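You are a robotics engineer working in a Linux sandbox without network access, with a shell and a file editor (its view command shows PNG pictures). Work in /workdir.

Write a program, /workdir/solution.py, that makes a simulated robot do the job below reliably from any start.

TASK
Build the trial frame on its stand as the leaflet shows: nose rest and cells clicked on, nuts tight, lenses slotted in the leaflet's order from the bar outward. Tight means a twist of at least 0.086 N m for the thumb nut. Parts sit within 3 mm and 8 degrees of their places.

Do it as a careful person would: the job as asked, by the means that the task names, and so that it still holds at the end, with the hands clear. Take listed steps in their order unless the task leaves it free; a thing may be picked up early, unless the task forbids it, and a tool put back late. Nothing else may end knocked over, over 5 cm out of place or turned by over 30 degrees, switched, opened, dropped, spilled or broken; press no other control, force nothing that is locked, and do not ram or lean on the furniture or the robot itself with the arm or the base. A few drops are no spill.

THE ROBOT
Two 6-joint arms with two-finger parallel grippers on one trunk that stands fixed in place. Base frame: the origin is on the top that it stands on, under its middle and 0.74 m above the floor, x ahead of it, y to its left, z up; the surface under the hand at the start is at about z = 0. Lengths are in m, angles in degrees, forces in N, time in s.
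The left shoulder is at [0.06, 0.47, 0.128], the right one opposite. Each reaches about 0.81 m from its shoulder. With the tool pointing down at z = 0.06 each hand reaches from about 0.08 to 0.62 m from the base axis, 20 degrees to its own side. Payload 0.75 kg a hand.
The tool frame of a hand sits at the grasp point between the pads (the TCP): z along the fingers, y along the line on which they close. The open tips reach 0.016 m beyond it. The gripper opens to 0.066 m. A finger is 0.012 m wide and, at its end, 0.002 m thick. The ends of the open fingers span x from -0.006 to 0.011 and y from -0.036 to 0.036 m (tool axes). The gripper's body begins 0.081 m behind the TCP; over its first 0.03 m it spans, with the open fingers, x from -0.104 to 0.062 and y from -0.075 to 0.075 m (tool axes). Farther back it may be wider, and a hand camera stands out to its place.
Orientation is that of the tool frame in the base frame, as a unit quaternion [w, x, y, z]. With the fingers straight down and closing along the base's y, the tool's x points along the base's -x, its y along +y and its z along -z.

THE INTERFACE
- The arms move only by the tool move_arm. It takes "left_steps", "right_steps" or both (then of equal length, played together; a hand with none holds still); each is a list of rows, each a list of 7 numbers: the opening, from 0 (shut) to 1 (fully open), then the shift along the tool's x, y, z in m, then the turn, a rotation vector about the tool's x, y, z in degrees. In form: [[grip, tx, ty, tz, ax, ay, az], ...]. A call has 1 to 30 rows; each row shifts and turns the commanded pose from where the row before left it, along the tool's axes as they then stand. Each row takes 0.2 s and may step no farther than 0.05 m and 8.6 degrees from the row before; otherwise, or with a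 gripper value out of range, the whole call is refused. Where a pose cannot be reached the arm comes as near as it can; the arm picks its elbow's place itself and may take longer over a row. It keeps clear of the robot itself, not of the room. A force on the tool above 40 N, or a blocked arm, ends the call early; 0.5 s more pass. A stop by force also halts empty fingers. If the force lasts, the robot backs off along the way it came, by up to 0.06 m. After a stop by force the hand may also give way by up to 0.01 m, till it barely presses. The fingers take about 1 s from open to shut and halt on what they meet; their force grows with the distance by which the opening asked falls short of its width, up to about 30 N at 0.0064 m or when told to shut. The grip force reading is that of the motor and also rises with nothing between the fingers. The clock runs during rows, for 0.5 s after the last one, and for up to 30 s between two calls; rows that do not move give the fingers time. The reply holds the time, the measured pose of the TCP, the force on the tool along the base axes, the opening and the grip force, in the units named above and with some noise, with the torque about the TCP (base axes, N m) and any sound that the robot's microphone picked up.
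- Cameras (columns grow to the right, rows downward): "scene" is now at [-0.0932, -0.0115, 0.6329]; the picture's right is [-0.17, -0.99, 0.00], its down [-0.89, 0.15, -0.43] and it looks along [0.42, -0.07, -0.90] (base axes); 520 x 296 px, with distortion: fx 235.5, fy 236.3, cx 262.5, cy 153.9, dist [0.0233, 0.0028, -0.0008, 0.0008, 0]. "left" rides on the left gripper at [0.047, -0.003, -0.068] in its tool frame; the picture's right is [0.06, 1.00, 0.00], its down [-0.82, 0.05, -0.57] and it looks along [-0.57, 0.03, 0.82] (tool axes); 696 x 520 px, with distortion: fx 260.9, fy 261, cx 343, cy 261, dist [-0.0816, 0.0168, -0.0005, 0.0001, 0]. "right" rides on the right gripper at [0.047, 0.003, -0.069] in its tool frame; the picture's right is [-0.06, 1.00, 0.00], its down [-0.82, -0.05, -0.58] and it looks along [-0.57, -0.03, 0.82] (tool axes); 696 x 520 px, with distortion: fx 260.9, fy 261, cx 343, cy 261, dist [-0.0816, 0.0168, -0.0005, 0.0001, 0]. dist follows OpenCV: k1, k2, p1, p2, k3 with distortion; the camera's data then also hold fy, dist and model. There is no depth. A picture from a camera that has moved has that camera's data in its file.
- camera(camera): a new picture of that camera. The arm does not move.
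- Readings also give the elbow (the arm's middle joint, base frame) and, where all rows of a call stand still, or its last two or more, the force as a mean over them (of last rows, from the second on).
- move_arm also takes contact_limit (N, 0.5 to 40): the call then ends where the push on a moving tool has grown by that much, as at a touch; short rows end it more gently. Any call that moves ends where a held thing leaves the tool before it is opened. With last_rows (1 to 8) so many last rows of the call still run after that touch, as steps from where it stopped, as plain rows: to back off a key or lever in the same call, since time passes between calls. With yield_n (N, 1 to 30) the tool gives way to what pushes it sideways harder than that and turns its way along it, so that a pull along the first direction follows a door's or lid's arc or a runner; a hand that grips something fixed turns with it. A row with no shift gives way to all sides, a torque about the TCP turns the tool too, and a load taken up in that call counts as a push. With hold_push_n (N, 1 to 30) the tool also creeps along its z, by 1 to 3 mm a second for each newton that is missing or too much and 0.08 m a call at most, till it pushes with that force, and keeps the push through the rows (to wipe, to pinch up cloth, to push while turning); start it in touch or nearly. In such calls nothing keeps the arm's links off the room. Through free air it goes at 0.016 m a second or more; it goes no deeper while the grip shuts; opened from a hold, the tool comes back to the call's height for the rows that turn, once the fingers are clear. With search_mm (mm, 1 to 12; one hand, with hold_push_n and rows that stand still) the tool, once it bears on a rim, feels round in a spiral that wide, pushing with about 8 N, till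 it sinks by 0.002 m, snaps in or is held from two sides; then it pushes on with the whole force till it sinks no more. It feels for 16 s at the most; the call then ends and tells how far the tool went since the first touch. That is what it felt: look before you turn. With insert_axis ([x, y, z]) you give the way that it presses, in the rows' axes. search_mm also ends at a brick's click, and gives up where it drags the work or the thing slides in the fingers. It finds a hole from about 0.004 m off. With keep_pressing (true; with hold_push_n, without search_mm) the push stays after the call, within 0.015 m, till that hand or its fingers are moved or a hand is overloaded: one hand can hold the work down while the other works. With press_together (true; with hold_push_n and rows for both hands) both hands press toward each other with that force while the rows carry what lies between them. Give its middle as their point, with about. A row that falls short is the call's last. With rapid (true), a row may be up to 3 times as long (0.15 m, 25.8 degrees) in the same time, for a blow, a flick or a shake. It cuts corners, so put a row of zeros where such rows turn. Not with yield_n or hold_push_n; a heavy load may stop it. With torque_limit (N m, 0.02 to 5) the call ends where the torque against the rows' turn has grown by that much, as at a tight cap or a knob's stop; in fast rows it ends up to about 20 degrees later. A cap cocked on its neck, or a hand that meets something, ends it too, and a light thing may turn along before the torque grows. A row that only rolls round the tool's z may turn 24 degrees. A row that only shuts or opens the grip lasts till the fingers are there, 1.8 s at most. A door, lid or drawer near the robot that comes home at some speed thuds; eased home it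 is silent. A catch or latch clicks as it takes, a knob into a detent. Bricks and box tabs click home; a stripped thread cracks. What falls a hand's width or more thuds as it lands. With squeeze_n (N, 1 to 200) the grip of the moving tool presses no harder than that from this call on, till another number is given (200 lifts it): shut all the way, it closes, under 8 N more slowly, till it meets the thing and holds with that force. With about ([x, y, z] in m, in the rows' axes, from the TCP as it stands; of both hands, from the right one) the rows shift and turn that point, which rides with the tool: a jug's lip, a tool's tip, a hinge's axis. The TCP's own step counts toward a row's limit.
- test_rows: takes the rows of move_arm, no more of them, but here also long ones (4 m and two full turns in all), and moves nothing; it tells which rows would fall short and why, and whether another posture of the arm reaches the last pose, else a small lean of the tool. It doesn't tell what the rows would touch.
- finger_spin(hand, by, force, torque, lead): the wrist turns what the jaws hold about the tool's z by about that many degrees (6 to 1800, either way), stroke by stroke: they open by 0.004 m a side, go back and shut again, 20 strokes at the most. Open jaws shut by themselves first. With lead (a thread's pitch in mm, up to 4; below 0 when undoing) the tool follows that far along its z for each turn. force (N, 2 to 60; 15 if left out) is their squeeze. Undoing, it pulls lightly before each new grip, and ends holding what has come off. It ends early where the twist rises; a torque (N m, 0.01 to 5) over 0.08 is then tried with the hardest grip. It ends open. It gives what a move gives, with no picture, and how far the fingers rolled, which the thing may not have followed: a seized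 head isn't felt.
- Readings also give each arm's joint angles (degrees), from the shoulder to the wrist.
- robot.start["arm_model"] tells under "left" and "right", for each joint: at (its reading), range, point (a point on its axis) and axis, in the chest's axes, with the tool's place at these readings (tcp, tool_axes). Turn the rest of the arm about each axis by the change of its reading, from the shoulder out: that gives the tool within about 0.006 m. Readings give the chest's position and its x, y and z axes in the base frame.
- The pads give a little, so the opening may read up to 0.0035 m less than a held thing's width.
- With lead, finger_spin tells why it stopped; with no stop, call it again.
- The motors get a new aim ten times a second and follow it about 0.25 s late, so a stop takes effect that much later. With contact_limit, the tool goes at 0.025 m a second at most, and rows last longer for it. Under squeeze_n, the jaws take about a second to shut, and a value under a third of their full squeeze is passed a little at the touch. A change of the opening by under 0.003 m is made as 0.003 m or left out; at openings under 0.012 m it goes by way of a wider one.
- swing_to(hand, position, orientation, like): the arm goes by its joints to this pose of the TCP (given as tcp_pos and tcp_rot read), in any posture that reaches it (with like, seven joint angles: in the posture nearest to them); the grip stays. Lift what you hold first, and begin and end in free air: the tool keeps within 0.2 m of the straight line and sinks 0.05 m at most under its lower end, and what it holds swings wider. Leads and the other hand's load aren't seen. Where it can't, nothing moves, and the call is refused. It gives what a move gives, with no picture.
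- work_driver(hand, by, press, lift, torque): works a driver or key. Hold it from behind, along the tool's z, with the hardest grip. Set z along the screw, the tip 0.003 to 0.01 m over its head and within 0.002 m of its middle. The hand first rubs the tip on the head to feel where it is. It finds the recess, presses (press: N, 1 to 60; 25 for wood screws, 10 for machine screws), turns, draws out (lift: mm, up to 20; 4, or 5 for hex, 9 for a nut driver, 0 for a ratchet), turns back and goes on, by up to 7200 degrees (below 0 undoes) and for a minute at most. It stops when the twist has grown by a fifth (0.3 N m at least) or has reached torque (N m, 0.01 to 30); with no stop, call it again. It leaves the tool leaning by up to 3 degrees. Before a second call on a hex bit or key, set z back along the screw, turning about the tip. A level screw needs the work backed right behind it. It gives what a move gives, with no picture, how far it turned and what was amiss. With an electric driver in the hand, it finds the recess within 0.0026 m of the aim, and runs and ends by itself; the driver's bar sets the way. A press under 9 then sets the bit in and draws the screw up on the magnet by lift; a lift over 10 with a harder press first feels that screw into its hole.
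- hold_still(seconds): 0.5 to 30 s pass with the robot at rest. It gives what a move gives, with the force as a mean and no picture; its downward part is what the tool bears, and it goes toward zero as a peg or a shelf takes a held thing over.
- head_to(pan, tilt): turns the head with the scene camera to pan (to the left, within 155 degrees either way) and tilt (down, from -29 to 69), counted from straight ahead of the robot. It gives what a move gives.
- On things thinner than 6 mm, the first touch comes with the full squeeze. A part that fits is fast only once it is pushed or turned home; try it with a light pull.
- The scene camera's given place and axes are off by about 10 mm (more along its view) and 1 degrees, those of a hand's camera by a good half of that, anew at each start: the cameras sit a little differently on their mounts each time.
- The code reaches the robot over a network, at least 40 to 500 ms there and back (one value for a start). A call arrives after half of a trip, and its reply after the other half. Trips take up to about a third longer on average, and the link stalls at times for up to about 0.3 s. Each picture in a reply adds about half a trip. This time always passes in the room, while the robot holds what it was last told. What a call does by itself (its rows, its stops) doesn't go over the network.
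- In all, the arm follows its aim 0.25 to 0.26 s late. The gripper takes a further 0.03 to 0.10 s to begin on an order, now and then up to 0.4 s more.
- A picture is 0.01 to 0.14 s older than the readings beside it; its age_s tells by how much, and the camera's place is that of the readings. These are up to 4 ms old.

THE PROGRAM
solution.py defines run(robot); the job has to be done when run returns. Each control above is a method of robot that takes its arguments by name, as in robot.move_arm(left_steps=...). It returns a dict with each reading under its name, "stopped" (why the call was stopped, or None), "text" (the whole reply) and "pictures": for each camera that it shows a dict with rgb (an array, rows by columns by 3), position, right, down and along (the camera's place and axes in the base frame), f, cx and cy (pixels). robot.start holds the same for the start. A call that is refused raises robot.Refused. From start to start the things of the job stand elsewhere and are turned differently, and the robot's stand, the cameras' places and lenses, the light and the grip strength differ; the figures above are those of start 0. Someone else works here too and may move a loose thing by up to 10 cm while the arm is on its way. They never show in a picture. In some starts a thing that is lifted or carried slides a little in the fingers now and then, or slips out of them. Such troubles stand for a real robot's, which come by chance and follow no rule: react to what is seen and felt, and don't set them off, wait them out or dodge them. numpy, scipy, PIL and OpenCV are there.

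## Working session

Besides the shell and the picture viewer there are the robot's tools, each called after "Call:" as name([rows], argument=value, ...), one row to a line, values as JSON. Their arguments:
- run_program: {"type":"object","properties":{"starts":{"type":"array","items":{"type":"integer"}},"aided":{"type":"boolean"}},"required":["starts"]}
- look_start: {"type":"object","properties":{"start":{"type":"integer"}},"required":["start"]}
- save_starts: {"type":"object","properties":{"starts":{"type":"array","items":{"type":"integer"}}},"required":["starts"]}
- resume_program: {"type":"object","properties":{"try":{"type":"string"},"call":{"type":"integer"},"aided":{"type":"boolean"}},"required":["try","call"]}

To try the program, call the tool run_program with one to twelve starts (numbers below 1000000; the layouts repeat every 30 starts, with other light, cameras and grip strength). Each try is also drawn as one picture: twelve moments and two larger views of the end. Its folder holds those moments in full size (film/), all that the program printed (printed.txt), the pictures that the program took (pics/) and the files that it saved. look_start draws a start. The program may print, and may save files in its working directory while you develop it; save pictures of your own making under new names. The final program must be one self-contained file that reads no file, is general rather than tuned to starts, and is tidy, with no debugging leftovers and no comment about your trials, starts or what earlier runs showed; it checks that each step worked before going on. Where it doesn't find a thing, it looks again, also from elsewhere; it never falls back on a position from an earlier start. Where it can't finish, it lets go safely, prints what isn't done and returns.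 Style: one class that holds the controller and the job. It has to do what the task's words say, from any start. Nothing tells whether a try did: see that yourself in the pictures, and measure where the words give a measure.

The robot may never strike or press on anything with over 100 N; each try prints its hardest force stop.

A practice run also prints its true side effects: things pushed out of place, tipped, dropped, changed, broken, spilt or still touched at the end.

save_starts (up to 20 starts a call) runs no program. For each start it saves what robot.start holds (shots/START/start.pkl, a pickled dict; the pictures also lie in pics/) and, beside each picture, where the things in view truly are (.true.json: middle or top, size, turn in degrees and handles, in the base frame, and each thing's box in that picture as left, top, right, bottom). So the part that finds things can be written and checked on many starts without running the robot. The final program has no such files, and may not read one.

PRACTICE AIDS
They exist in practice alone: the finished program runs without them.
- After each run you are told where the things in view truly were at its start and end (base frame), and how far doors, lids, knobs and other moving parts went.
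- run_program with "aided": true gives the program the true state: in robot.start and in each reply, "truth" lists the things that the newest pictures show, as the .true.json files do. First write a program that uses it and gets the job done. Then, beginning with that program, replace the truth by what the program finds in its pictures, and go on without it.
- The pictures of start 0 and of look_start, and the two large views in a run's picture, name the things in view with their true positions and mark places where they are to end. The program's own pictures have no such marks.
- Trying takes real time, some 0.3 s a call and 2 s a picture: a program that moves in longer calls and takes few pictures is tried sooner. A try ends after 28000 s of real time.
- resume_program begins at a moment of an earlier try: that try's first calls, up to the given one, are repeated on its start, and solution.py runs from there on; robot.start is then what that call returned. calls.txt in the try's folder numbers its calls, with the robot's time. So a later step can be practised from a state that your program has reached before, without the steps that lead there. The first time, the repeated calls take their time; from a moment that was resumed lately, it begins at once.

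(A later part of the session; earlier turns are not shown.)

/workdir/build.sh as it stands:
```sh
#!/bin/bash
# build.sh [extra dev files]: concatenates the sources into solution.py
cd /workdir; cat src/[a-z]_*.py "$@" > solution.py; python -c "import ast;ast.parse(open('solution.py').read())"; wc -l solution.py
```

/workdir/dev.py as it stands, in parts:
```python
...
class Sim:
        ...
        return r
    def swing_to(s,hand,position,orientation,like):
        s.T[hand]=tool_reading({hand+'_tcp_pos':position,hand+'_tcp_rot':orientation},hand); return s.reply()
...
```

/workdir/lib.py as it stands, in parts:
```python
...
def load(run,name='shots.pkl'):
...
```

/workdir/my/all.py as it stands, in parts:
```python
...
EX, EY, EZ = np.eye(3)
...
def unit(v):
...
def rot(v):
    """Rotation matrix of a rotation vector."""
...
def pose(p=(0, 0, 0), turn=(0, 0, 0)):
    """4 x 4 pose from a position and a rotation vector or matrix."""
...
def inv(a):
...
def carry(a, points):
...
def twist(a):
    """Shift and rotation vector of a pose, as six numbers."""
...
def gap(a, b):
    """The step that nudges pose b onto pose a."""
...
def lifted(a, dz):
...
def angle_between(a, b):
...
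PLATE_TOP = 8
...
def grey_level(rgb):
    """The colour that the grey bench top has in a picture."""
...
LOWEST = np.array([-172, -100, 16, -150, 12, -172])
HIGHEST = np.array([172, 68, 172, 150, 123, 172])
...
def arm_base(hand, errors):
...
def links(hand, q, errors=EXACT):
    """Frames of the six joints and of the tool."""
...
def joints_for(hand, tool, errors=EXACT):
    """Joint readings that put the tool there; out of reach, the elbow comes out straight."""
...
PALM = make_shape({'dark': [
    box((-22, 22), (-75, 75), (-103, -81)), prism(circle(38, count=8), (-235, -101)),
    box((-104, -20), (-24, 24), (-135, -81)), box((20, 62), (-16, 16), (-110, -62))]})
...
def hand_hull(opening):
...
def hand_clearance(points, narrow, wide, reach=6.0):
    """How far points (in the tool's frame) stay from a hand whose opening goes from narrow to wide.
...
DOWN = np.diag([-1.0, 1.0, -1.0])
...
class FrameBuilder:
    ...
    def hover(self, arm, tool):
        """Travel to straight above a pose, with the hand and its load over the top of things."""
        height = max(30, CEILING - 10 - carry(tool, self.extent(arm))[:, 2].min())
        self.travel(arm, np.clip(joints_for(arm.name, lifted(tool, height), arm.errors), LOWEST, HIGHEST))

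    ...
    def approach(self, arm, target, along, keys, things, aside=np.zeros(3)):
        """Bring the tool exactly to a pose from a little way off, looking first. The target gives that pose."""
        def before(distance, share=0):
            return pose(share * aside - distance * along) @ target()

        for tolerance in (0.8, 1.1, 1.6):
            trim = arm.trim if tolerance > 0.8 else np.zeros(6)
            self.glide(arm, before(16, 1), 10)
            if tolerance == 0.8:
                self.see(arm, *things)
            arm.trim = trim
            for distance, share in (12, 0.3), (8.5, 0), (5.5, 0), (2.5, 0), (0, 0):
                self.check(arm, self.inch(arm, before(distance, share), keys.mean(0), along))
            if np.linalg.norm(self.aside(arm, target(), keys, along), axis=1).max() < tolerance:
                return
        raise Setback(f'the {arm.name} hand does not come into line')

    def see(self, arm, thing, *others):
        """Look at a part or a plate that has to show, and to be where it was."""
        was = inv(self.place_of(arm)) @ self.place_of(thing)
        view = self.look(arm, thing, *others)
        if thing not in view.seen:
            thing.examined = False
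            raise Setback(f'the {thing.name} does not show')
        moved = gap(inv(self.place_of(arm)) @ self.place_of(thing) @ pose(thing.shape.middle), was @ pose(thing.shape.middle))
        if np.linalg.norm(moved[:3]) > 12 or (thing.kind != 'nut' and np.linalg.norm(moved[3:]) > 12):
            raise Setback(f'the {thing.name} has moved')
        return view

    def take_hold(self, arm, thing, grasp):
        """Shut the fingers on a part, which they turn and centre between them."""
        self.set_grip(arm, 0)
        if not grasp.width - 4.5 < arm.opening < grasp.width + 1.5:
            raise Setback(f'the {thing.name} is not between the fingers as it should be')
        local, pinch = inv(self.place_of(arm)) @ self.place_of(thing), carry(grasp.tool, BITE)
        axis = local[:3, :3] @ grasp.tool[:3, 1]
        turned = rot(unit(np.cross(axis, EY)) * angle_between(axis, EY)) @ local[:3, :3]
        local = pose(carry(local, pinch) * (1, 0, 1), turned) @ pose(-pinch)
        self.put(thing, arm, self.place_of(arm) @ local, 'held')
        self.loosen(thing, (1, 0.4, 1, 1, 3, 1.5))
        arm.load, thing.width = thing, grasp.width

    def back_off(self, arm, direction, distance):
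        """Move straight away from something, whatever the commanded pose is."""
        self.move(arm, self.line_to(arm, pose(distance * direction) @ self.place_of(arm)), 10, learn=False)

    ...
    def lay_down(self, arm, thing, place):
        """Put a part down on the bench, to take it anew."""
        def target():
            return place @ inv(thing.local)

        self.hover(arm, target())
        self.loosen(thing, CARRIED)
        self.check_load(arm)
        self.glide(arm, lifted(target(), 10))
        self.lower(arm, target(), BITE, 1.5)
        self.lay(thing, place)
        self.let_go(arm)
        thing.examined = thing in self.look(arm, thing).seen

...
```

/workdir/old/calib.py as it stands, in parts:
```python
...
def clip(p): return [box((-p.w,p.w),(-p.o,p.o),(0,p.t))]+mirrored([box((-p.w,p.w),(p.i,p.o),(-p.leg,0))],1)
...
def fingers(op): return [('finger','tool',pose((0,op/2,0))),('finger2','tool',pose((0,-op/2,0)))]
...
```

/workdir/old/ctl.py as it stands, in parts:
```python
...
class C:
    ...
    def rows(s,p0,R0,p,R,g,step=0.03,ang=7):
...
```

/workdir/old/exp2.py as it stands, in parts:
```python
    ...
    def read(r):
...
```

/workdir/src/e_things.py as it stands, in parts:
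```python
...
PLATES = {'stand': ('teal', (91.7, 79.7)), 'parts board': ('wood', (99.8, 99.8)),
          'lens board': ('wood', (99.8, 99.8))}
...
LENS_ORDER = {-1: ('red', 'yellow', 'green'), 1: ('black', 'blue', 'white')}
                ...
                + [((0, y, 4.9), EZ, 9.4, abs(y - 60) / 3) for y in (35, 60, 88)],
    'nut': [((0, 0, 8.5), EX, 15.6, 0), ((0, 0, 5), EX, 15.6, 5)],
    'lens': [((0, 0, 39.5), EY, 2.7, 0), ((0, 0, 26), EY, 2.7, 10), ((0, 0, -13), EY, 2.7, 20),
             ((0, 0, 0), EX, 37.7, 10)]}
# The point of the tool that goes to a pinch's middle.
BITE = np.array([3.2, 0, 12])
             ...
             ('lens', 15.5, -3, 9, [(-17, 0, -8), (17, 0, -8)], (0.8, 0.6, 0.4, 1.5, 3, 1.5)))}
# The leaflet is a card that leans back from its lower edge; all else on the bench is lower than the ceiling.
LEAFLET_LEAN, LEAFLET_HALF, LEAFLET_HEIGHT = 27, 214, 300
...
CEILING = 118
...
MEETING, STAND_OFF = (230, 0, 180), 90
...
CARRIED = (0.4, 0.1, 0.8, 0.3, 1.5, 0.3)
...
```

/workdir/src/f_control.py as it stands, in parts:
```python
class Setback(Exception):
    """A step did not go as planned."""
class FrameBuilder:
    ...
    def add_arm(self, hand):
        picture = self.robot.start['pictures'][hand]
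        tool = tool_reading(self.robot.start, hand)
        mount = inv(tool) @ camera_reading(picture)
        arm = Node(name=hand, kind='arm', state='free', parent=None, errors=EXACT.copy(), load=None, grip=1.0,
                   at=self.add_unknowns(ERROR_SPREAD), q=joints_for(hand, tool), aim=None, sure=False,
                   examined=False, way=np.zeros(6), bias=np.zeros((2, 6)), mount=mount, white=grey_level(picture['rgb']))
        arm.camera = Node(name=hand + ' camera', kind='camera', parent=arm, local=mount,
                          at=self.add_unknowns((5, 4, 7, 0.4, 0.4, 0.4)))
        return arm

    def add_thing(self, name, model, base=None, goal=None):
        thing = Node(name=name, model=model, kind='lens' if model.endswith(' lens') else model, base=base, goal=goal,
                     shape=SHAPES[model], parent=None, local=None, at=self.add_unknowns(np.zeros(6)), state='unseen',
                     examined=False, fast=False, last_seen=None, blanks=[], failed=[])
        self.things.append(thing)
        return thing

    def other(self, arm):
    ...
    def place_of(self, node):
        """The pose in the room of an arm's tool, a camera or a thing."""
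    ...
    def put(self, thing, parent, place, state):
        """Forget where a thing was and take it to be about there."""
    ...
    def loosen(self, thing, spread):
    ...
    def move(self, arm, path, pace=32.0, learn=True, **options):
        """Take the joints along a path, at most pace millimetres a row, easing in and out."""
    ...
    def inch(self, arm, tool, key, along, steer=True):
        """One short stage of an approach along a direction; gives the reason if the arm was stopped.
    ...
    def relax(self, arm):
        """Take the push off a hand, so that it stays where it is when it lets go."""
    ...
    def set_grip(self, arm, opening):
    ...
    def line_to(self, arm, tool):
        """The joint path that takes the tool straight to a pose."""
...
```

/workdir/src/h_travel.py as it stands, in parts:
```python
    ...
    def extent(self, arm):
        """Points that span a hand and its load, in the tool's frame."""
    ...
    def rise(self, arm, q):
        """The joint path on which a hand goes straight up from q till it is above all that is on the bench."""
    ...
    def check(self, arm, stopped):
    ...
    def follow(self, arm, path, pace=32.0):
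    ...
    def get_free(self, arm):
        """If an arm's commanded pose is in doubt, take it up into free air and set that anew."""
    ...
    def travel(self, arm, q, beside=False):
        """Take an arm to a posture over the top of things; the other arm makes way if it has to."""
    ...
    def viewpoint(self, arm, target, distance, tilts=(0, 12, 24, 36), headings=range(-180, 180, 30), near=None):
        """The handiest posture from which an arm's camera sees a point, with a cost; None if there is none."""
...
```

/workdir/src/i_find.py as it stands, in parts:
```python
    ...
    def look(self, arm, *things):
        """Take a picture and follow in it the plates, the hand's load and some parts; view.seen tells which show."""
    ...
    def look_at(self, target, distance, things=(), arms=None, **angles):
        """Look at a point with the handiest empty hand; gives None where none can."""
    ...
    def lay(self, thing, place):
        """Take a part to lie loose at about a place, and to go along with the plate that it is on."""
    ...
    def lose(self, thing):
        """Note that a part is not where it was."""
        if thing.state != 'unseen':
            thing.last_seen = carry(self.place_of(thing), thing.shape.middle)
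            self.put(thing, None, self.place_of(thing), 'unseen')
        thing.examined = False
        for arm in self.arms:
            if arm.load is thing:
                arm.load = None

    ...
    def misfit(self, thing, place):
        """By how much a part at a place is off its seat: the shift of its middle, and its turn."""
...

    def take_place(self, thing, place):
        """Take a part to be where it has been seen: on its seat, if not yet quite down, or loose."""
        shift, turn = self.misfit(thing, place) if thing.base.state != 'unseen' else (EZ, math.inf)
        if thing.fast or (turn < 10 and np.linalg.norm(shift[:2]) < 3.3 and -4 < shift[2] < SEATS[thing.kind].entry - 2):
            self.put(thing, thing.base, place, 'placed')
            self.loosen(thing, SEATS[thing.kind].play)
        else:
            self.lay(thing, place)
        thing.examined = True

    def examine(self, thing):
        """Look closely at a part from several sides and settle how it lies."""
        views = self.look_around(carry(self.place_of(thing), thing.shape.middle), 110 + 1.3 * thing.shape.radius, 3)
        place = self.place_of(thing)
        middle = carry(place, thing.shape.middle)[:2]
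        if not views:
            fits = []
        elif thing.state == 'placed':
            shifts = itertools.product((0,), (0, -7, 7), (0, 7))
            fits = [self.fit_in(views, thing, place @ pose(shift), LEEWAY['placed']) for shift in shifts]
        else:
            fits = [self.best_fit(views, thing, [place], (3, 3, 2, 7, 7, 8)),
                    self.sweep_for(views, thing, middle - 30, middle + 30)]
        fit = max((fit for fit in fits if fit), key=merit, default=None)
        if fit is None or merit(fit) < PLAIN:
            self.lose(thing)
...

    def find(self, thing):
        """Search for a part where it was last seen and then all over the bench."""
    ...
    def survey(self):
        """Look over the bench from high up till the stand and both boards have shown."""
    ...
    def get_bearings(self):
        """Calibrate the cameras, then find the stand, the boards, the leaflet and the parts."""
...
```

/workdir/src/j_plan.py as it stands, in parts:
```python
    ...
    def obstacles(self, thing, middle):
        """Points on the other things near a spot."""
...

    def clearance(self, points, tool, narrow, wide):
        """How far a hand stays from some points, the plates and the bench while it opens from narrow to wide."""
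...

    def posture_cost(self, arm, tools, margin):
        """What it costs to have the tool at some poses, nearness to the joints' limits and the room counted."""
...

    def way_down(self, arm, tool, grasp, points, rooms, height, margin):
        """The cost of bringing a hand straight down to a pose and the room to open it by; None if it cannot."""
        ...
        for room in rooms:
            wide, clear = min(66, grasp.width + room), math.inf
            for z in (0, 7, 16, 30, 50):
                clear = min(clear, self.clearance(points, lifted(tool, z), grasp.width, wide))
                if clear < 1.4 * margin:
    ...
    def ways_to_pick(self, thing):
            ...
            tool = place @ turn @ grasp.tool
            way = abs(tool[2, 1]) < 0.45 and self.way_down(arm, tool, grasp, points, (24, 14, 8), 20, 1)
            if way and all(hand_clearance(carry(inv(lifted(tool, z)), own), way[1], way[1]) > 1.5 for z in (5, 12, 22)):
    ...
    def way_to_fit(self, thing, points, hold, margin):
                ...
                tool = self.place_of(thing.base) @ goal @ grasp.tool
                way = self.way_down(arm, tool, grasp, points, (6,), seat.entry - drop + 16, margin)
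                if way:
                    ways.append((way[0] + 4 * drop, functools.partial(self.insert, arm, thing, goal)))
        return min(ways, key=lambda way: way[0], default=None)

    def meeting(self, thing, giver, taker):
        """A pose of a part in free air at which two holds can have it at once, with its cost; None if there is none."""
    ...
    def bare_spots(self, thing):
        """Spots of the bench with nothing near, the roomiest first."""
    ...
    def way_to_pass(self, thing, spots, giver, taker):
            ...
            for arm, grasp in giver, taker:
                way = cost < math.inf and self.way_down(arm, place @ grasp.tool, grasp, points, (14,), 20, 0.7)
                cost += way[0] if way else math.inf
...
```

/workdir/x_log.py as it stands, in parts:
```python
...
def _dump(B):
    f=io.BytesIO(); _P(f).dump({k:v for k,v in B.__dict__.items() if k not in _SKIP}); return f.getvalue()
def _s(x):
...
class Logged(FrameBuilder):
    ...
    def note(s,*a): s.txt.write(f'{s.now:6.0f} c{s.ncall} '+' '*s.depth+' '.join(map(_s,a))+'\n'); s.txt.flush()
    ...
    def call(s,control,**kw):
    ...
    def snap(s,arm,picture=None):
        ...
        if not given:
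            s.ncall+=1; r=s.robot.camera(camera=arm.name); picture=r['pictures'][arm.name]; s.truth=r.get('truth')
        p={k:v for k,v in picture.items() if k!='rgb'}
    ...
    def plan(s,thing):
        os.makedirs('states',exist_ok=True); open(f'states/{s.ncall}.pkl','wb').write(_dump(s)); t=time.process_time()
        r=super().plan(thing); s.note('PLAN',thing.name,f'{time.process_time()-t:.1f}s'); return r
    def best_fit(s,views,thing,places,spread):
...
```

```bash
cd /workdir && cat > src/k_hands.py <<'E'

    # -- Handling the parts ----------------------------------------------------------------------

    def hover(self, arm, tool):
        """Travel to straight above a pose, with the hand and its load over the top of things."""
        height = max(30, CEILING - 10 - carry(tool, self.extent(arm))[:, 2].min())
        self.travel(arm, np.clip(joints_for(arm.name, lifted(tool, height), arm.errors), LOWEST, HIGHEST))

    def glide(self, arm, tool, pace=12.0):
        self.follow(arm, self.line_to(arm, tool), pace)

    def back_off(self, arm, direction, distance):
        """Move straight away from something, whatever the commanded pose is."""
        self.move(arm, self.line_to(arm, pose(distance * direction) @ self.place_of(arm)), 10, learn=False)

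    def see(self, arm, thing, *others):
        """Look at a part or a plate that has to show, and to be where it was; the hand's load has to show too."""
        def middle():
            return inv(self.place_of(arm)) @ self.place_of(thing) @ pose(thing.shape.middle)

        was = middle()
        view = self.look(arm, thing, *others)
        for wanted in thing, arm.load:
            if wanted and wanted not in view.seen:
                wanted.examined = False
                raise Setback(f'the {wanted.name} does not show')
        shift, turn = np.linalg.norm(np.split(gap(middle(), was), 2), axis=1)
        if thing is not arm.load and (shift > 12 or (turn > 12 and thing.kind != 'nut')):
            raise Setback(f'the {thing.name} has moved')
        return view

    def approach(self, arm, target, along, keys, things, tolerance, aside=np.zeros(3)):
        """Bring the tool exactly to a pose from a little way off, looking first. The target gives that pose."""
        def before(distance, share=0):
            return pose(share * aside - distance * along) @ target()

        for attempt in range(3):
            trim = arm.trim if attempt else np.zeros(6)
            self.glide(arm, before(16, 1), 10)
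            if attempt == 0:
                self.see(arm, *things)
            arm.trim = trim
            for distance, share in (12, 0.3), (8.5, 0), (5.5, 0), (2.5, 0), (0, 0):
                self.check(arm, self.inch(arm, before(distance, share), keys.mean(0), along))
            if np.linalg.norm(self.aside(arm, target(), keys, along), axis=1).max() < tolerance + 0.4 * attempt:
                return
        raise Setback(f'the {arm.name} hand does not come into line')

    def lower(self, arm, tool, key, depth, push):
        """Go on down to some depth below a pose, or till the hand presses on something or a clip snaps.

        Gives how high above the pose the key point of the tool stays.
        """
        def height(place):
            return (carry(place, key) - carry(tool, key))[2]

        asked, here = height(links(arm.name, arm.wanted, arm.errors)[-1]), height(self.place_of(arm))
        limit = min(arm.force[2] + push, 33)
        while here > 0.4 - depth and asked > here - 12 - push and 'snap' not in self.heard:
            asked -= np.clip(here + depth, 0.8, 3 if arm.force[2] < 22 else 1.5)
            self.check(arm, self.inch(arm, lifted(tool, asked), key, -EZ, steer=False))
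            last, here = here, height(self.place_of(arm))
            self.note('lower', float(asked), float(here), arm.force)
            if arm.force[2] > limit and last - here < 1.2:
                break
        return here

    def take_hold(self, arm, thing, grasp):
        """Shut the fingers on a part, which they turn and centre between them."""
        self.set_grip(arm, 0)
        if not max(0.8, grasp.width - 4.5) < arm.opening < grasp.width + 1.5:
            raise Setback(f'the {thing.name} is not between the fingers as it should be')
        local, pinch = inv(self.place_of(arm)) @ self.place_of(thing), carry(grasp.tool, BITE)
        axis = local[:3, :3] @ grasp.tool[:3, 1]
        turned = rot(unit(np.cross(axis, EY)) * angle_between(axis, EY)) @ local[:3, :3]
        local = pose(carry(local, pinch) * (1, 0, 1), turned) @ pose(-pinch)
        self.put(thing, arm, self.place_of(arm) @ local, 'held')
        self.loosen(thing, (1, 0.4, 1, 1, 3, 1.5))
        arm.load, arm.bite, thing.width, thing.examined = thing, arm.opening, grasp.width, True

    def let_go(self, arm, opening):
        self.relax(arm)
        arm.load = None
        self.set_grip(arm, opening)
        self.back_off(arm, EZ, 35)

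    def pick(self, arm, thing, grasp, turn, opening):
        def target():
            return self.place_of(thing) @ grasp.tool

        self.lay(thing, self.place_of(thing) @ turn)
        thing.failed.append((arm, grasp))
        arm.grip = opening / 66
        self.hover(arm, target())
        self.see(arm, thing)
        self.approach(arm, lambda: lifted(target(), 2), -EZ, BITE[None], [thing], 1.2)
        thing.examined = False
        # Where the fingertips have to come close to the top that the part lies on, they feel for that top.
        spare = self.headroom(target(), opening)
        if self.lower(arm, target(), BITE, 3 if spare < 1 else 0, 4) > 3:
            raise Setback(f'the fingers do not get down beside the {thing.name}')
        self.relax(arm)
        self.take_hold(arm, thing, grasp)
        self.back_off(arm, EZ, 25)
        self.see(arm, thing)
        thing.failed.pop()

    def hand_over(self, thing, grasp, place):
        giver = thing.parent
        taker = self.other(giver)

        def target():
            return self.place_of(thing) @ grasp.tool

        self.travel(giver, joints_for(giver.name, place @ inv(thing.local), giver.errors))
        self.loosen(thing, CARRIED)
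        self.see(giver, thing)
        taker.grip = min(66, grasp.width + 12) / 66
        self.travel(taker, joints_for(taker.name, target() @ pose((0, 0, -STAND_OFF)), taker.errors), beside=True)
        width = thing.width
        try:
            self.see(taker, thing)
            self.glide(taker, target() @ pose((0, 0, -40)))
            self.see(taker, thing)
            self.approach(taker, target, target()[:3, 2], BITE[None], [thing], 1.2)
            self.take_hold(taker, thing, grasp)
        except Setback:
            thing.failed.append((taker, grasp))
            self.set_grip(taker, grasp.width + 12)
            self.back_off(taker, -self.place_of(taker)[:3, 2], STAND_OFF / 2)
            raise
        giver.load = None
        self.set_grip(giver, width + 10)
        self.back_off(giver, -self.place_of(giver)[:3, 2], STAND_OFF)
        self.see(taker, thing)

    def lay_down(self, arm, thing, place):
        """Put a part down on the bench, to take it anew."""
        def target():
            return place @ inv(thing.local)

        self.hover(arm, target())
        self.loosen(thing, CARRIED)
        self.see(arm, thing)
        self.glide(arm, lifted(target(), 9))
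        self.lower(arm, target(), BITE, 4, 4)
        self.lay(thing, place)
        self.let_go(arm, thing.width + 12)
        thing.examined = thing in self.look(arm, thing).seen

    def set_aside(self, arm):
        """Put down on a bare spot, by feel, what a hand holds in a way that is not known."""
        thing, spot = arm.load, self.bare_spots(arm.load)[0]
        self.travel(arm, self.viewpoint(arm, spot, 150, tilts=(9,))[1])
        self.glide(arm, lifted(self.place_of(arm), -10))
        self.lower(arm, lifted(self.place_of(arm), 20 - self.place_of(arm)[2, 3]), BITE, 0, 4)
        self.lose(thing)
        self.let_go(arm, thing.width + 20)

    # -- Fitting the parts -----------------------------------------------------------------------

    def see_seat(self, arm, thing):
        """Look at the place where a part goes."""
        bar = self.parts[0]
        view = self.see(arm, self.stand, *([bar, thing.base, thing] if thing is not bar else []))
        if thing is not bar and (bar not in view.seen or not self.seated(bar)):
            bar.examined = False
            raise Setback('the bar is not as it was')

    def rises(self, thing):
        """How high each of the spots on top of a part stands above where it belongs."""
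        tops = SEATS[thing.kind].tops
        return (carry(thing.local, tops) - carry(thing.goal, tops))[:, 2]

    def seated(self, thing):
        shift, turn = self.misfit(thing, self.place_of(thing))
        return np.linalg.norm(shift) < 2.6 and turn < 7 and self.rises(thing).max() < 2.4

    def insert(self, arm, thing, goal, opening):
        seat, drop = SEATS[thing.kind], goal[2, 3] - thing.goal[2, 3]

        def target(height=0.0):
            return lifted(self.place_of(thing.base) @ goal @ inv(thing.local), height)

        self.hover(arm, target(seat.entry - drop))
        self.loosen(thing, CARRIED)
        self.see_seat(arm, thing)
        keys, aside = carry(thing.local, seat.keys), seat.behind * self.place_of(thing.base)[:3, 1]
        self.approach(arm, lambda: target(seat.entry - drop + 1.5), -EZ, keys, [self.stand, thing.base], 0.8, aside)
        self.heard = ''
        height = self.lower(arm, target(), keys.mean(0), 0 if seat.drop else 3, 5)
        if height > seat.catch:
            self.loosen(thing, CARRIED)
            self.see(arm, thing, thing.base)
            height = -gap(target(), self.place_of(arm))[2]
        if height > seat.catch:
            raise Setback(f'the {thing.name} does not go in')
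        if thing.kind in CLIPS and np.linalg.norm(carry(inv(thing.local), BITE)[:2]) < 5:
            self.lower(arm, target(height), keys.mean(0), 4, 35)
        thing.done = thing.kind in CLIPS and 'snap' in self.heard
        self.put(thing, thing.base, self.place_of(thing.base) @ lifted(thing.goal, seat.left * (not thing.done)), 'placed')
        self.loosen(thing, seat.play)
        self.let_go(arm, opening)
        self.check_fit(arm, thing)

    def check_fit(self, arm, thing):
        """See how a part sits once the hand has left it."""
        view = self.look(arm, thing.base, thing)
        self.note('sits', thing in view.seen, *self.misfit(thing, self.place_of(thing)), self.rises(thing))
        thing.examined = thing.done or (thing in view.seen and self.in_seat(thing, self.place_of(thing)))
        if thing.examined and thing.kind not in FASTENED and self.seated(thing):
            thing.done = True

    def come_down_on(self, thing, spot, key, width, opening, **preferences):
        """Bring a point of an empty hand to just above a spot of a part that is on its seat."""
        arm, local = self.stance(thing, spot, key, width, **preferences)

        def target(height=0.0):
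            return lifted(self.place_of(thing.base) @ thing.goal @ local, height + self.rises(thing).max())

        arm.grip = opening / 66
        self.hover(arm, target())
        self.see_seat(arm, thing)
        self.approach(arm, lambda: target(3), -EZ, key[None], [self.stand, thing.base, thing], 0.8)
        return arm, target()

    def push_home(self, thing):
        """Press a part down with the shut fingers."""
        rises = self.rises(thing)
        arm, tool = self.come_down_on(thing, SEATS[thing.kind].tops[rises.argmax()], TIP, 0, 0)
        self.heard, rise = '', self.rises(thing).max()
        rise += self.lower(arm, tool, TIP, rise + 3.5, 35 if thing.kind in CLIPS else 8)
        thing.done = 'snap' in self.heard if thing.kind in CLIPS else abs(rise) < 2.4 and np.sum(rises > 2.4) < 2
        self.put(thing, thing.base, self.place_of(thing.base) @ thing.goal, 'placed')
        self.loosen(thing, SEATS[thing.kind].play)
        self.relax(arm)
        self.back_off(arm, EZ, 35)
        self.check_fit(arm, thing)
        if not thing.done:
            raise Setback(f'the {thing.name} does not go home')

    def tighten(self, thing):
        arm, tool = self.come_down_on(thing, (0, 0, 6.5), TIP * EZ, 15.6, 28, roll=0, upright=4)
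        self.lower(arm, tool, TIP * EZ, 0, 5)
        self.relax(arm)
        self.spin(arm, thing)
E
cat > src/l_job.py <<'E'

    # -- The job ---------------------------------------------------------------------------------

    def add_parts(self):
        """The parts in the leaflet's order, each with the thing that it goes on and its pose there."""
        sides = (-1, 'left'), (1, 'right')
        bar = self.add_thing('bar', 'bar', self.stand, pose((0, -30, 76)))
        self.add_thing('nose rest', 'nose rest', bar, pose())
        cells = {side: self.add_thing(word + ' cell', 'cell', bar, pose((32 * side, 0, 0))) for side, word in sides}
        for (model, z), (side, word) in itertools.product((('side arm', 0), ('nut', 3)), sides):
            self.add_thing(f'{word} {model}', model, bar, pose((70 * side, 0, z)))
        for slot, side in itertools.product(range(3), cells):
            name = LENS_ORDER[side][slot] + ' lens'
            self.add_thing(name, name, cells[side], pose((0, -12.4 - 7 * slot, -36.3)))
        return self.things[len(self.plates):]

    def recover(self):
        """After a setback: let go of what is not held properly, and get the hands up and free."""
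        for arm in self.arms:
            if arm.load and arm.opening < arm.bite - min(3, arm.bite / 2):
                self.lose(arm.load)
            if arm.load is None and arm.grip == 0:
                self.set_grip(arm, arm.opening + 8)
            path = self.rise(arm, arm.q)
            if len(path) > 1:
                self.move(arm, path, 12, learn=False)

    def review_load(self, arm):
        """Have another look at a part that did not show in the hand, against the bare bench."""
        thing = arm.load
        view = self.look_at(self.bare_spots(thing)[0], 150, arms=[arm])
        thing.examined = view is not None and thing in view.seen
        if not thing.examined:
            self.set_aside(arm)

    def advance(self, thing):
        """Do the next thing that a part needs."""
        holder = next((arm for arm in self.arms if arm.load and arm.load is not thing), None)
        if not all(plate.examined for plate in self.plates):
            self.survey()
        elif thing.state == 'unseen':
            self.find(thing)
        elif thing.state == 'held' and not thing.examined:
            self.review_load(thing.parent)
        elif not thing.examined:
            self.examine(thing)
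        elif holder:
            self.set_aside(holder)
        elif thing.state != 'placed':
            self.plan(thing)()
        elif thing.kind == 'nut':
            self.tighten(thing)
        else:
            self.push_home(thing)

    def work(self):
        """Go on with the first part that is not done, till there is none or one has taken too many steps."""
        while thing := next((part for part in self.parts if not (part.done and part.examined)), None):
            thing.steps += 1
            if thing.steps > MOST_STEPS:
                raise Setback(f'the {thing.name} could not be fitted')
            try:
                self.advance(thing)
            except Setback as setback:
                self.note('SETBACK', setback)
                self.recover()

    def build(self):
        self.get_bearings()
        self.work()
E
python - <<'E'
def sub(f,a,b,n=1):
    s=open(f).read(); assert s.count(a)>=1,(f,a); open(f,'w').write(s.replace(a,b) if n==0 else s.replace(a,b,n))
f='src/f_control.py'
sub(f,"examined=False, fast=False, last_seen=None, blanks=[], failed=[])","examined=False, done=False, steps=0, last_seen=None, blanks=[], failed=[])")
sub(f,"""aim=None, sure=False,
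                   examined=False, way=np.zeros(6), bias=np.zeros((2, 6)), mount=mount, white=grey_level(picture['rgb']))""","""aim=None, sure=False,
                   way=np.zeros(6), bias=np.zeros((2, 6)), mount=mount, white=grey_level(picture['rgb']),
                   examined=False)""")
f='src/i_find.py'
s=open(f).read()
i=s.index('    def take_place(self'); j=s.index('    def examine(self')
s=s[:i]+'''    def in_seat(self, thing, place):
        """Whether a part at a place is on its seat, if not yet quite down."""
        if thing.base.state == 'unseen':
            return False
        shift, turn = self.misfit(thing, place)
        return turn < 10 and np.linalg.norm(shift[:2]) < 3.3 and -4 < shift[2] < SEATS[thing.kind].entry - 2

    def take_place(self, thing, place):
        """Take a part to be where it has been seen."""
        if self.in_seat(thing, place):
            self.put(thing, thing.base, place, 'placed')
            self.loosen(thing, SEATS[thing.kind].play)
        else:
            self.lay(thing, place)
        thing.examined = True
        thing.done = thing.state == 'placed' and thing.kind not in FASTENED and self.seated(thing)

'''+s[j:]
s=s.replace("""        thing.examined = False
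        for arm in self.arms:""","""        thing.examined = thing.done = False
        for arm in self.arms:""")
open(f,'w').write(s)
f='src/e_things.py'
s=open(f).read()
i=s.index('# The point of the tool that goes'); j=s.index('# The leaflet is a card')
s=s[:i]+'''# The point of the tool that goes to a pinch's middle, and the middle of the shut fingers' end.
BITE, TIP = np.array([3.2, 0, 12]), np.array([3.4, 0, 16])


def seat_of(entry, keys, tops, play, behind=0, drop=0, catch=3.0, left=0):
    """How a kind of part goes in.

    entry: the height at which it meets its seat; keys: its points that have to be in line by then;
    tops: where it can be pressed; play: how it may lie once it is in; behind: how far behind the seat
    it comes down at first; drop: the most that it may be dropped; catch: how high it may stay when
    lowered; left: how high it stays till it is fastened.
    """
    return SimpleNamespace(entry=entry, keys=np.array(keys, float), tops=np.array(tops, float), play=play,
                           behind=behind, drop=drop, catch=catch, left=left)


SEATS = {
    'bar': seat_of(8, [(-70, 0, -12), (70, 0, -12)], [(-55, 0, 0), (55, 0, 0)], (0.6, 0.4, 0.3, 1, 0.2, 0.3)),
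    'nose rest': seat_of(11, [(-6, 0, -11), (6, 0, -11)], [(0, 0, 11.8)], (1, 0.4, 0.4, 1, 1, 1), 6, catch=4, left=1),
    'cell': seat_of(11, [(-8, 0, -11), (8, 0, -11)], [(0, 0, 4)], (1, 0.4, 0.4, 1, 1, 1), -7, catch=4, left=1),
    'side arm': seat_of(11, [(0, 0, 0), (0, 80, 0)], [(0, 28, 9.6)], (0.6, 0.6, 0.3, 0.4, 1, 0.6)),
    'nut': seat_of(8, [(0, 0, 0)], [(0, 0, 12)], (0.4, 0.4, 1.5, 2, 2, 0.1), catch=5, left=3),
    'lens': seat_of(15.5, [(-17, 0, -8), (17, 0, -8)], [(0, 0, 40.6)], (0.8, 0.6, 0.4, 1.5, 3, 1.5), -3, drop=10)}
CLIPS = 'nose rest', 'cell'
FASTENED = *CLIPS, 'nut'
MOST_STEPS = 30
'''+s[j:]
s=s.replace("'lens': [((0, 0, 39.5), EY, 2.7, 0), ((0, 0, 26), EY, 2.7, 10), ((0, 0, -13), EY, 2.7, 20),\n             ((0, 0, 0), EX, 37.7, 10)]}",
 "'lens': [((0, 0, 38), EY, 2.7, 0), ((0, 0, 26), EY, 2.7, 10), ((0, 0, -13), EY, 2.7, 20)]\n            + [((0, y, 0), EX, 37.7, 10) for y in (-3, 3)]}")
s=s.replace("((0, 0, 5), EX, 15.6, 5)]","((0, 0, 5), EX, 15.6, 5), ((0, 0, 6), EZ, 12, 20)]")
open(f,'w').write(s)
f='src/j_plan.py'
s=open(f).read()
i=s.index('    def clearance(self'); j=s.index('    def posture_cost(self')
s=s[:i]+'''    def headroom(self, tool, opening):
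        """How far a hand stays above the bench and the plates; the palm is given 6 mm more room."""
        hull = carry(tool, hand_hull(opening))
        floor = np.zeros(len(hull))
        for plate in self.plates:
            over = np.abs(carry(inv(self.place_of(plate)), hull)[:, :2]) < PLATES[plate.name][1]
            floor[over.all(1)] = PLATE_TOP
        return (hull[:, 2] - floor - 6 * (np.arange(len(hull)) < len(PALM.hull))).min()

    def clearance(self, points, tool, narrow, wide):
        """How far a hand stays from some points and from what is under it while it opens from narrow to wide."""
        return min(self.headroom(tool, wide) + 1.2, hand_clearance(carry(inv(tool), points), narrow, wide))

'''+s[j:]
s=s.replace("def way_down(self, arm, tool, grasp, points","def way_down(self, arm, tool, width, points").replace("min(66, grasp.width + room), math.inf","min(66, width + room), math.inf").replace("lifted(tool, z), grasp.width, wide)","lifted(tool, z), width, wide)")
s=s.replace("self.way_down(arm, tool, grasp, points","self.way_down(arm, tool, grasp.width, points").replace("place @ grasp.tool, grasp, points","place @ grasp.tool, grasp.width, points")
s=s.replace("(6,), seat.entry - drop + 16","(14, 6), seat.entry - drop + 16").replace("way[0] + 4 * drop, functools.partial(self.insert, arm, thing, goal)","way[0] + 8 * drop, functools.partial(self.insert, arm, thing, goal, way[1])")
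s=s.replace('''    def meeting(self''','''    def stance(self, thing, spot, key, width, roll=None, upright=1):
        """The best arm and pose, in the frame of a part's seat, to put a point of an empty hand on a spot."""
        seat = self.place_of(thing.base) @ thing.goal
        at = carry(lifted(seat, self.rises(thing).max()), spot)
        points, ways = self.obstacles(thing, at), []
        for arm, lean, heading in itertools.product(self.arms, (0, 3, 6, 10, 15, 22), range(0, 360, 20)):
            outward = unit((at - arm_base(arm.name, arm.errors)[:3, 3]) * (1, 1, 0))
            tool = pose(at, rot(lean * np.cross(outward, EZ)) @ rot((0, 0, heading)) @ DOWN) @ pose(-key)
            way = self.way_down(arm, tool, width, points, (12 * bool(width),), 19, 0.5)
            if way:
                q = joints_for(arm.name, tool, arm.errors)
                cost = way[0] + upright * lean + (np.abs(q - arm.q).sum() / 30 if roll is None else abs(q[5] - roll) / 4)
                ways.append((cost, len(ways), arm, inv(lifted(seat, self.rises(thing).max())) @ tool))
        if not ways:
            raise Setback(f'no hand gets at the {thing.name}')
        return min(ways)[2:]

    def meeting(self''')
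open(f,'w').write(s)
E
sed -n '/^def _wrap/,$p' x_log.py
```

```text
def _wrap(name):
    def w(s,*a,**k):
        s.note(name.upper(),*a); s.depth+=1
        try: return getattr(FrameBuilder,name)(s,*a,**k)
        finally: s.depth-=1
    setattr(Logged,name,w)
for _n in 'pick insert hand_over lay_down examine find search recover park lose tighten press_home check_all'.split():
    if hasattr(FrameBuilder,_n): _wrap(_n)
def run(robot):
    state=open(RESUME,'rb').read() if 'RESUME' in globals() else None
    B=Logged(robot,state)
    try:
        if state is None: B.build()
        else:
            for part in B.parts: B.fit_part(part)
    except Exception: B.note(traceback.format_exc())
    B.note('END')
```

```bash
cd /workdir && python - <<'E'
def sub(f,a,b,n=1):
    s=open(f).read(); assert s.count(a)>=1,(f,a); open(f,'w').write(s.replace(a,b) if n==0 else s.replace(a,b,n))
sub('src/k_hands.py',"        self.heard = ''\n","")
sub('src/k_hands.py',"self.heard, rise = '', self.rises(thing).max()","rise = self.rises(thing).max()")
sub('src/l_job.py',"            thing.steps += 1\n","            thing.steps, self.heard = thing.steps + 1, ''\n")
s=open('x_log.py').read()
i=s.index('def _wrap(name)')
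s=s[:i]+'''    def advance(s,thing):
        os.makedirs('states',exist_ok=True); open(f'states/{s.ncall}.pkl','wb').write(_dump(s))
        if s.now>LIMIT: raise TimeoutError
        try: super().advance(thing)
        except Setback as e:
            if SKIP and ('no way' in str(e) or thing.steps>=SKIP) and thing.kind!='bar':
                s.note('SKIPPED',thing.name,e); s.recover()
                for a in s.arms:
                    if a.load: s.set_aside(a)
                for t in s.parts:
                    if t is thing or t.base is thing or (thing.kind=='side arm' and t.name==thing.name.replace('side arm','nut')): t.done=t.examined=True
            else: raise
def _wrap(name):
    def w(s,*a,**k):
        s.note(name.upper(),*a); s.depth+=1
        try: return getattr(FrameBuilder,name)(s,*a,**k)
        finally: s.depth-=1
    setattr(Logged,name,w)
for _n in 'pick insert hand_over lay_down examine find search recover park lose tighten push_home check_all survey set_aside review_load'.split():
    if hasattr(FrameBuilder,_n): _wrap(_n)
LIMIT,SKIP=1e9,0
def run(robot):
    state=open(RESUME,'rb').read() if 'RESUME' in globals() else None
    B=Logged(robot,state)
    try:
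        if 'experiment' in globals(): experiment(B)
        elif state is None: B.build()
        else: B.work()
    except Exception: B.note(traceback.format_exc()[-600:])
    B.note('END')
'''
s=s.replace("""        os.makedirs('states',exist_ok=True); open(f'states/{s.ncall}.pkl','wb').write(_dump(s)); t=time.process_time()
""","        t=time.process_time()\n")
open('x_log.py','w').write(s)
import pickle
K={n:tuple(pickle.load(open(f'shots/{n}/start.pkl','rb'))['pictures']['scene']['position']) for n in (46,76,106,136,166,196,226,256)}
open('x_exp.py','w').write('''
KEYS=%r
LIMIT,SKIP=1150,12
def _spin(s,arm,thing):
    def spin(**k):
        q=arm.q; r=s.call('finger_spin',hand=arm.name,**k); arm.sure=False
        s.note('spun',k,q,'->',arm.q,'op',float(arm.opening),'tq',str(r[arm.name+'_torque']),arm.force,'tool',twist(inv(s.place_of(thing.base)@thing.goal)@s.place_of(arm)@pose((0,0,16)))[:3],[k for k in r if not re.match('left|right|chest',k)])
        s.loosen(thing,(0.1,0.1,1,0,0,0)); s.look(arm,thing.base,thing); s.note('nut',*s.misfit(thing,s.place_of(thing)))
        return r
    def row(*rows):
        r=s.call('move_arm',**{arm.name+'_steps':[list(x) for x in rows]}); s.note('row',rows[0][0],rows[0][6],'q6',float(arm.q[5]),'tq',str(r[arm.name+'_torque']),'op',float(arm.opening)); return r
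    by=360 if s.exp==76 else 1800
    for k in range(8 if by==360 else 4):
        r=spin(by=by,force=15,torque=0.1,lead=0.7)
        if r['stopped'] or r.get('fingers rolled',by)<0.5*by and k: break
    Z=[0,0,0,0,0]
    for k in range(3): row([0.42,*Z,-20],[0.42,*Z,0],[0.42,*Z,0])
    for k in range(3): row([0.42,*Z,2],[0.42,*Z,0],[0.42,*Z,0],[0.42,*Z,0])
    row([0,*Z,0])
    for k in range(8):
        r=row([0,*Z,1],[0,*Z,0],[0,*Z,0],[0,*Z,0])
        if abs(r[arm.name+'_torque'][2])>0.25: break
    row([0.42,*Z,0])
    if s.exp==106:
        for t in 0.15,0.22,0.35,0.6: spin(by=360,force=15,torque=t,lead=0.7)
    arm.grip=0.42; s.get_free(arm); thing.done=True; s.check_fit(arm,thing)
Logged.spin=_spin
def experiment(B):
    global LIMIT
    B.exp=next((n for n,p in KEYS.items() if np.allclose(p,B.robot.start['pictures']['scene']['position'])),None)
    B.get_bearings()
    skip={46:(1,2,3,8,9,10,11,12,13),76:(1,2,3,8,9,10,11,12,13),106:(1,2,3,8,9,10,11,12,13),136:(1,4,5,6,7),166:(1,4,5,6,7)}.get(B.exp,())
    for k in skip: B.parts[k].done=B.parts[k].examined=True
    for p in B.parts:
        if p.state=='loose' and not p.examined: B.examine(p)
    open('scene.pkl','wb').write(_dump(B))
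    B.work()
'''%K)
E
./build.sh x_log.py x_exp.py && cat > my/d4.py <<'E'
# dry run of the handling code on the kinematic stand-in, with looks faked
exec(open('dev.py').read()); exec(open('x_log.py').read()); os.chdir('my')
s=int(sys.argv[1]); S=Sim(s); B=Logged(S,open(f'scene{s}.pkl','rb').read()); B.heard=''
for t in B.things: t.done=False; t.steps=0; t.examined=True
for a in B.arms: a.examined=True
def look(arm,*things): return SimpleNamespace(seen=B.things,arm=arm)
B.look=look; th0=B.take_hold
def take_hold(arm,thing,grasp):
    S.op[arm.name]=grasp.width; sg=B.set_grip; B.set_grip=lambda *a:None; arm.grip=grasp.width/66; arm.opening=grasp.width; th0(arm,thing,grasp); B.set_grip=sg
B.take_hold=take_hold; B.aside=lambda *a:np.zeros((1,3))
ph=B.push_home
def push_home(t):
    try: ph(t)
    except Setback: t.done=True
B.push_home=push_home
def spin(a,t): t.done=True
B.spin=spin; SKIP=8; B.work()
E
timeout 500 python my/d4.py 24; grep -vE "lower|aside|opening|move_arm" my/log.txt | cut -c1-150 | head -70
```

```text
2278 solution.pyTraceback (most recent call last):
  File "/workdir/my/d4.py", line 17, in <module>
    B.spin=spin; SKIP=8; B.work()
                         ~~~~~~^^
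  File "/workdir/my/all.py", line 2135, in work
    self.advance(thing)
    ~~~~~~~~~~~~^^^^^^^
  File "<string>", line 71, in advance
  File "<string>", line 17, in _dump
_pickle.PicklingError: Can't pickle <function <lambda> at 0x7f1979b31300>: attribute lookup <lambda> on __main__ failed
```

```bash
cd /workdir && sed -i "s/if k not in _SKIP})/if k not in _SKIP and not callable(v)})/" x_log.py && ./build.sh x_log.py x_exp.py && timeout 500 python my/d4.py 24; grep -vE "lower|aside|opening|move_arm" my/log.txt | cut -c1-150 | head -70
```

```text
2278 solution.py
     0 c0 PLAN bar 0.9s
     0 c0 PICK right bar grasp[ 0.  0. -4.]z[ 0.  0. -1.]y[0. 1. 0.] [0. 0. 0. 0. 0. 0.] 33.80
     8 c11 PLAN bar 0.0s
     8 c11 INSERT right bar [  0. -30.  76.   0.   0.   0.] 23.80
     8 c11  PARK left
    18 c25  sits True [ 0. -0.  0.] 0.00 [0. 0.]
    18 c25 PLAN nose rest 1.2s
    18 c25 PICK left nose rest grasp[ 0.   0.  -1.5]z[ 0.  0. -1.]y[ 0. -1.  0.] [0. 0. 0. 0. 0. 0.] 40.70
    18 c25  PARK right
    29 c36 PLAN nose rest 0.0s
    29 c36 INSERT left nose rest [0. 0. 0. 0. 0. 0.] 30.70
    46 c54  sits True [-0.  0.  1.] 0.00 [1.]
    46 c54 PUSH_HOME nose rest
    51 c64  sits True [-0.  0.  0.] 0.00 [0.]
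    51 c64 PLAN left cell 0.7s
    51 c64 PICK left left cell grasp[ 0.   0.  -1.5]z[ 0.  0. -1.]y[0. 1. 0.] [0. 0. 0. 0. 0. 0.] 24.70
    59 c74 PLAN left cell 0.0s
    59 c74 INSERT left left cell [-32.   0.   0.   0.   0.   0.] 30.70
    69 c90  sits True [ 0. -0.  1.] 0.00 [1.]
    69 c90 PUSH_HOME left cell
    74 c100  sits True [ 0. -0.  0.] 0.00 [0.]
    74 c100 PLAN right cell 0.5s
    74 c100 PICK left right cell grasp[ 0.   0.  -1.5]z[ 0.  0. -1.]y[ 0. -1.  0.] [0. 0. 0. 0. 0. 0.] 24.70
    82 c110 PLAN right cell 0.0s
    82 c110 INSERT left right cell [32.  0.  0.  0.  0.  0.] 30.70
    99 c126  sits True [ 0. -0.  1.] 0.00 [1.]
    99 c126 PUSH_HOME right cell
   105 c137  sits True [ 0. -0.  0.] 0.00 [0.]
   105 c137 PLAN left side arm 0.7s
   105 c137 PICK left left side arm grasp[ 0.  55.   5.5]z[ 0. -0. -1.]y[1. 0. 0.] [0. 0. 0. 0. 0. 0.] 32.80
   113 c147 PLAN left side arm 0.0s
   113 c147 INSERT left left side arm [-70.   0.   0.   0.   0.   0.] 22.80
   123 c162  sits True [-0.  0.  0.] 0.00 [0.]
   123 c162 PLAN right side arm 0.6s
   123 c162 PICK left right side arm grasp[ 0.  55.   5.5]z[ 0. -0. -1.]y[1. 0. 0.] [0. 0. 0. 0. 0. 0.] 32.80
   130 c172 PLAN right side arm 0.0s
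   130 c172 INSERT left right side arm [70.  0.  0.  0.  0.  0.] 22.80
   141 c188  sits True [0. 0. 0.] 0.00 [0.]
   141 c188 PLAN left nut 2.7s
   141 c188 PICK left left nut grasp[0.  0.  8.5]z[ 0. -0. -1.]y[1. 0. 0.] [ 0.  0.  0.  0.  0. 90.] 39.60
   149 c198 PLAN left nut 0.0s
   149 c198 INSERT left left nut [-70.   0.   3.   0.   0.   0.] 29.60
   158 c212  sits True [-0.  0.  3.] 0.00 [3.]
   158 c212 TIGHTEN left nut
   163 c221 PLAN right nut 2.0s
   163 c221 PICK left right nut grasp[0.  0.  8.5]z[ 0.  -0.3 -1. ]y[1. 0. 0.] [  0.   0.   0.   0.   0. 120.] 39.60
   171 c231 PLAN right nut 0.1s
   171 c231 INSERT left right nut [70.  0.  3.  0.  0.  0.] 29.60
   183 c246  sits True [ 0. -0.  3.] 0.00 [3.]
   183 c246 TIGHTEN right nut
   183 c246  PARK left
   194 c255 PLAN red lens 6.1s
   194 c255 PICK right red lens grasp[ 0.  0. 38.]z[ 0.  0. -1.]y[0. 1. 0.] [0. 0. 0. 0. 0. 0.] 26.70
   203 c265 PLAN red lens 0.0s
   203 c265 INSERT right red lens [  0.  -12.4 -30.3   0.    0.    0. ] 8.70
   212 c277  sits True [ 0. -0.  0.] 0.00 [0.]
   212 c277 PLAN black lens 5.2s
   212 c277 PICK right black lens grasp[ 0.  0. 38.]z[ 0.  0. -1.]y[ 0. -1.  0.] [0. 0. 0. 0. 0. 0.] 26.70
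   220 c287 PLAN black lens 0.1s
   220 c287 INSERT right black lens [  0.  -12.4 -31.3   0.    0.    0. ] 8.70
   229 c300  sits True [ 0. -0.  0.] 0.00 [0.]
   229 c300 PLAN yellow lens 4.6s
   229 c300 PICK right yellow lens grasp[ 0.  0. 38.]z[ 0.  0. -1.]y[0. 1. 0.] [0. 0. 0. 0. 0. 0.] 26.70
   241 c311 PLAN yellow lens 0.0s
   241 c311 INSERT right yellow lens [  0.  -19.4 -31.3   0.    0.    0. ] 8.70
   250 c324  sits True [ 0. -0.  0.] 0.00 [0.]
   250 c324 PLAN blue lens 4.4s
   250 c324 PICK right blue lens grasp[ 0.  0. 38.]z[ 0.  0. -1.]y[0. 1. 0.] [0. 0. 0. 0. 0. 0.] 26.70
   257 c334 PLAN blue lens 0.1s
   257 c334 INSERT right blue lens [  0.  -19.4 -32.3   0.    0.    0. ] 8.70
```

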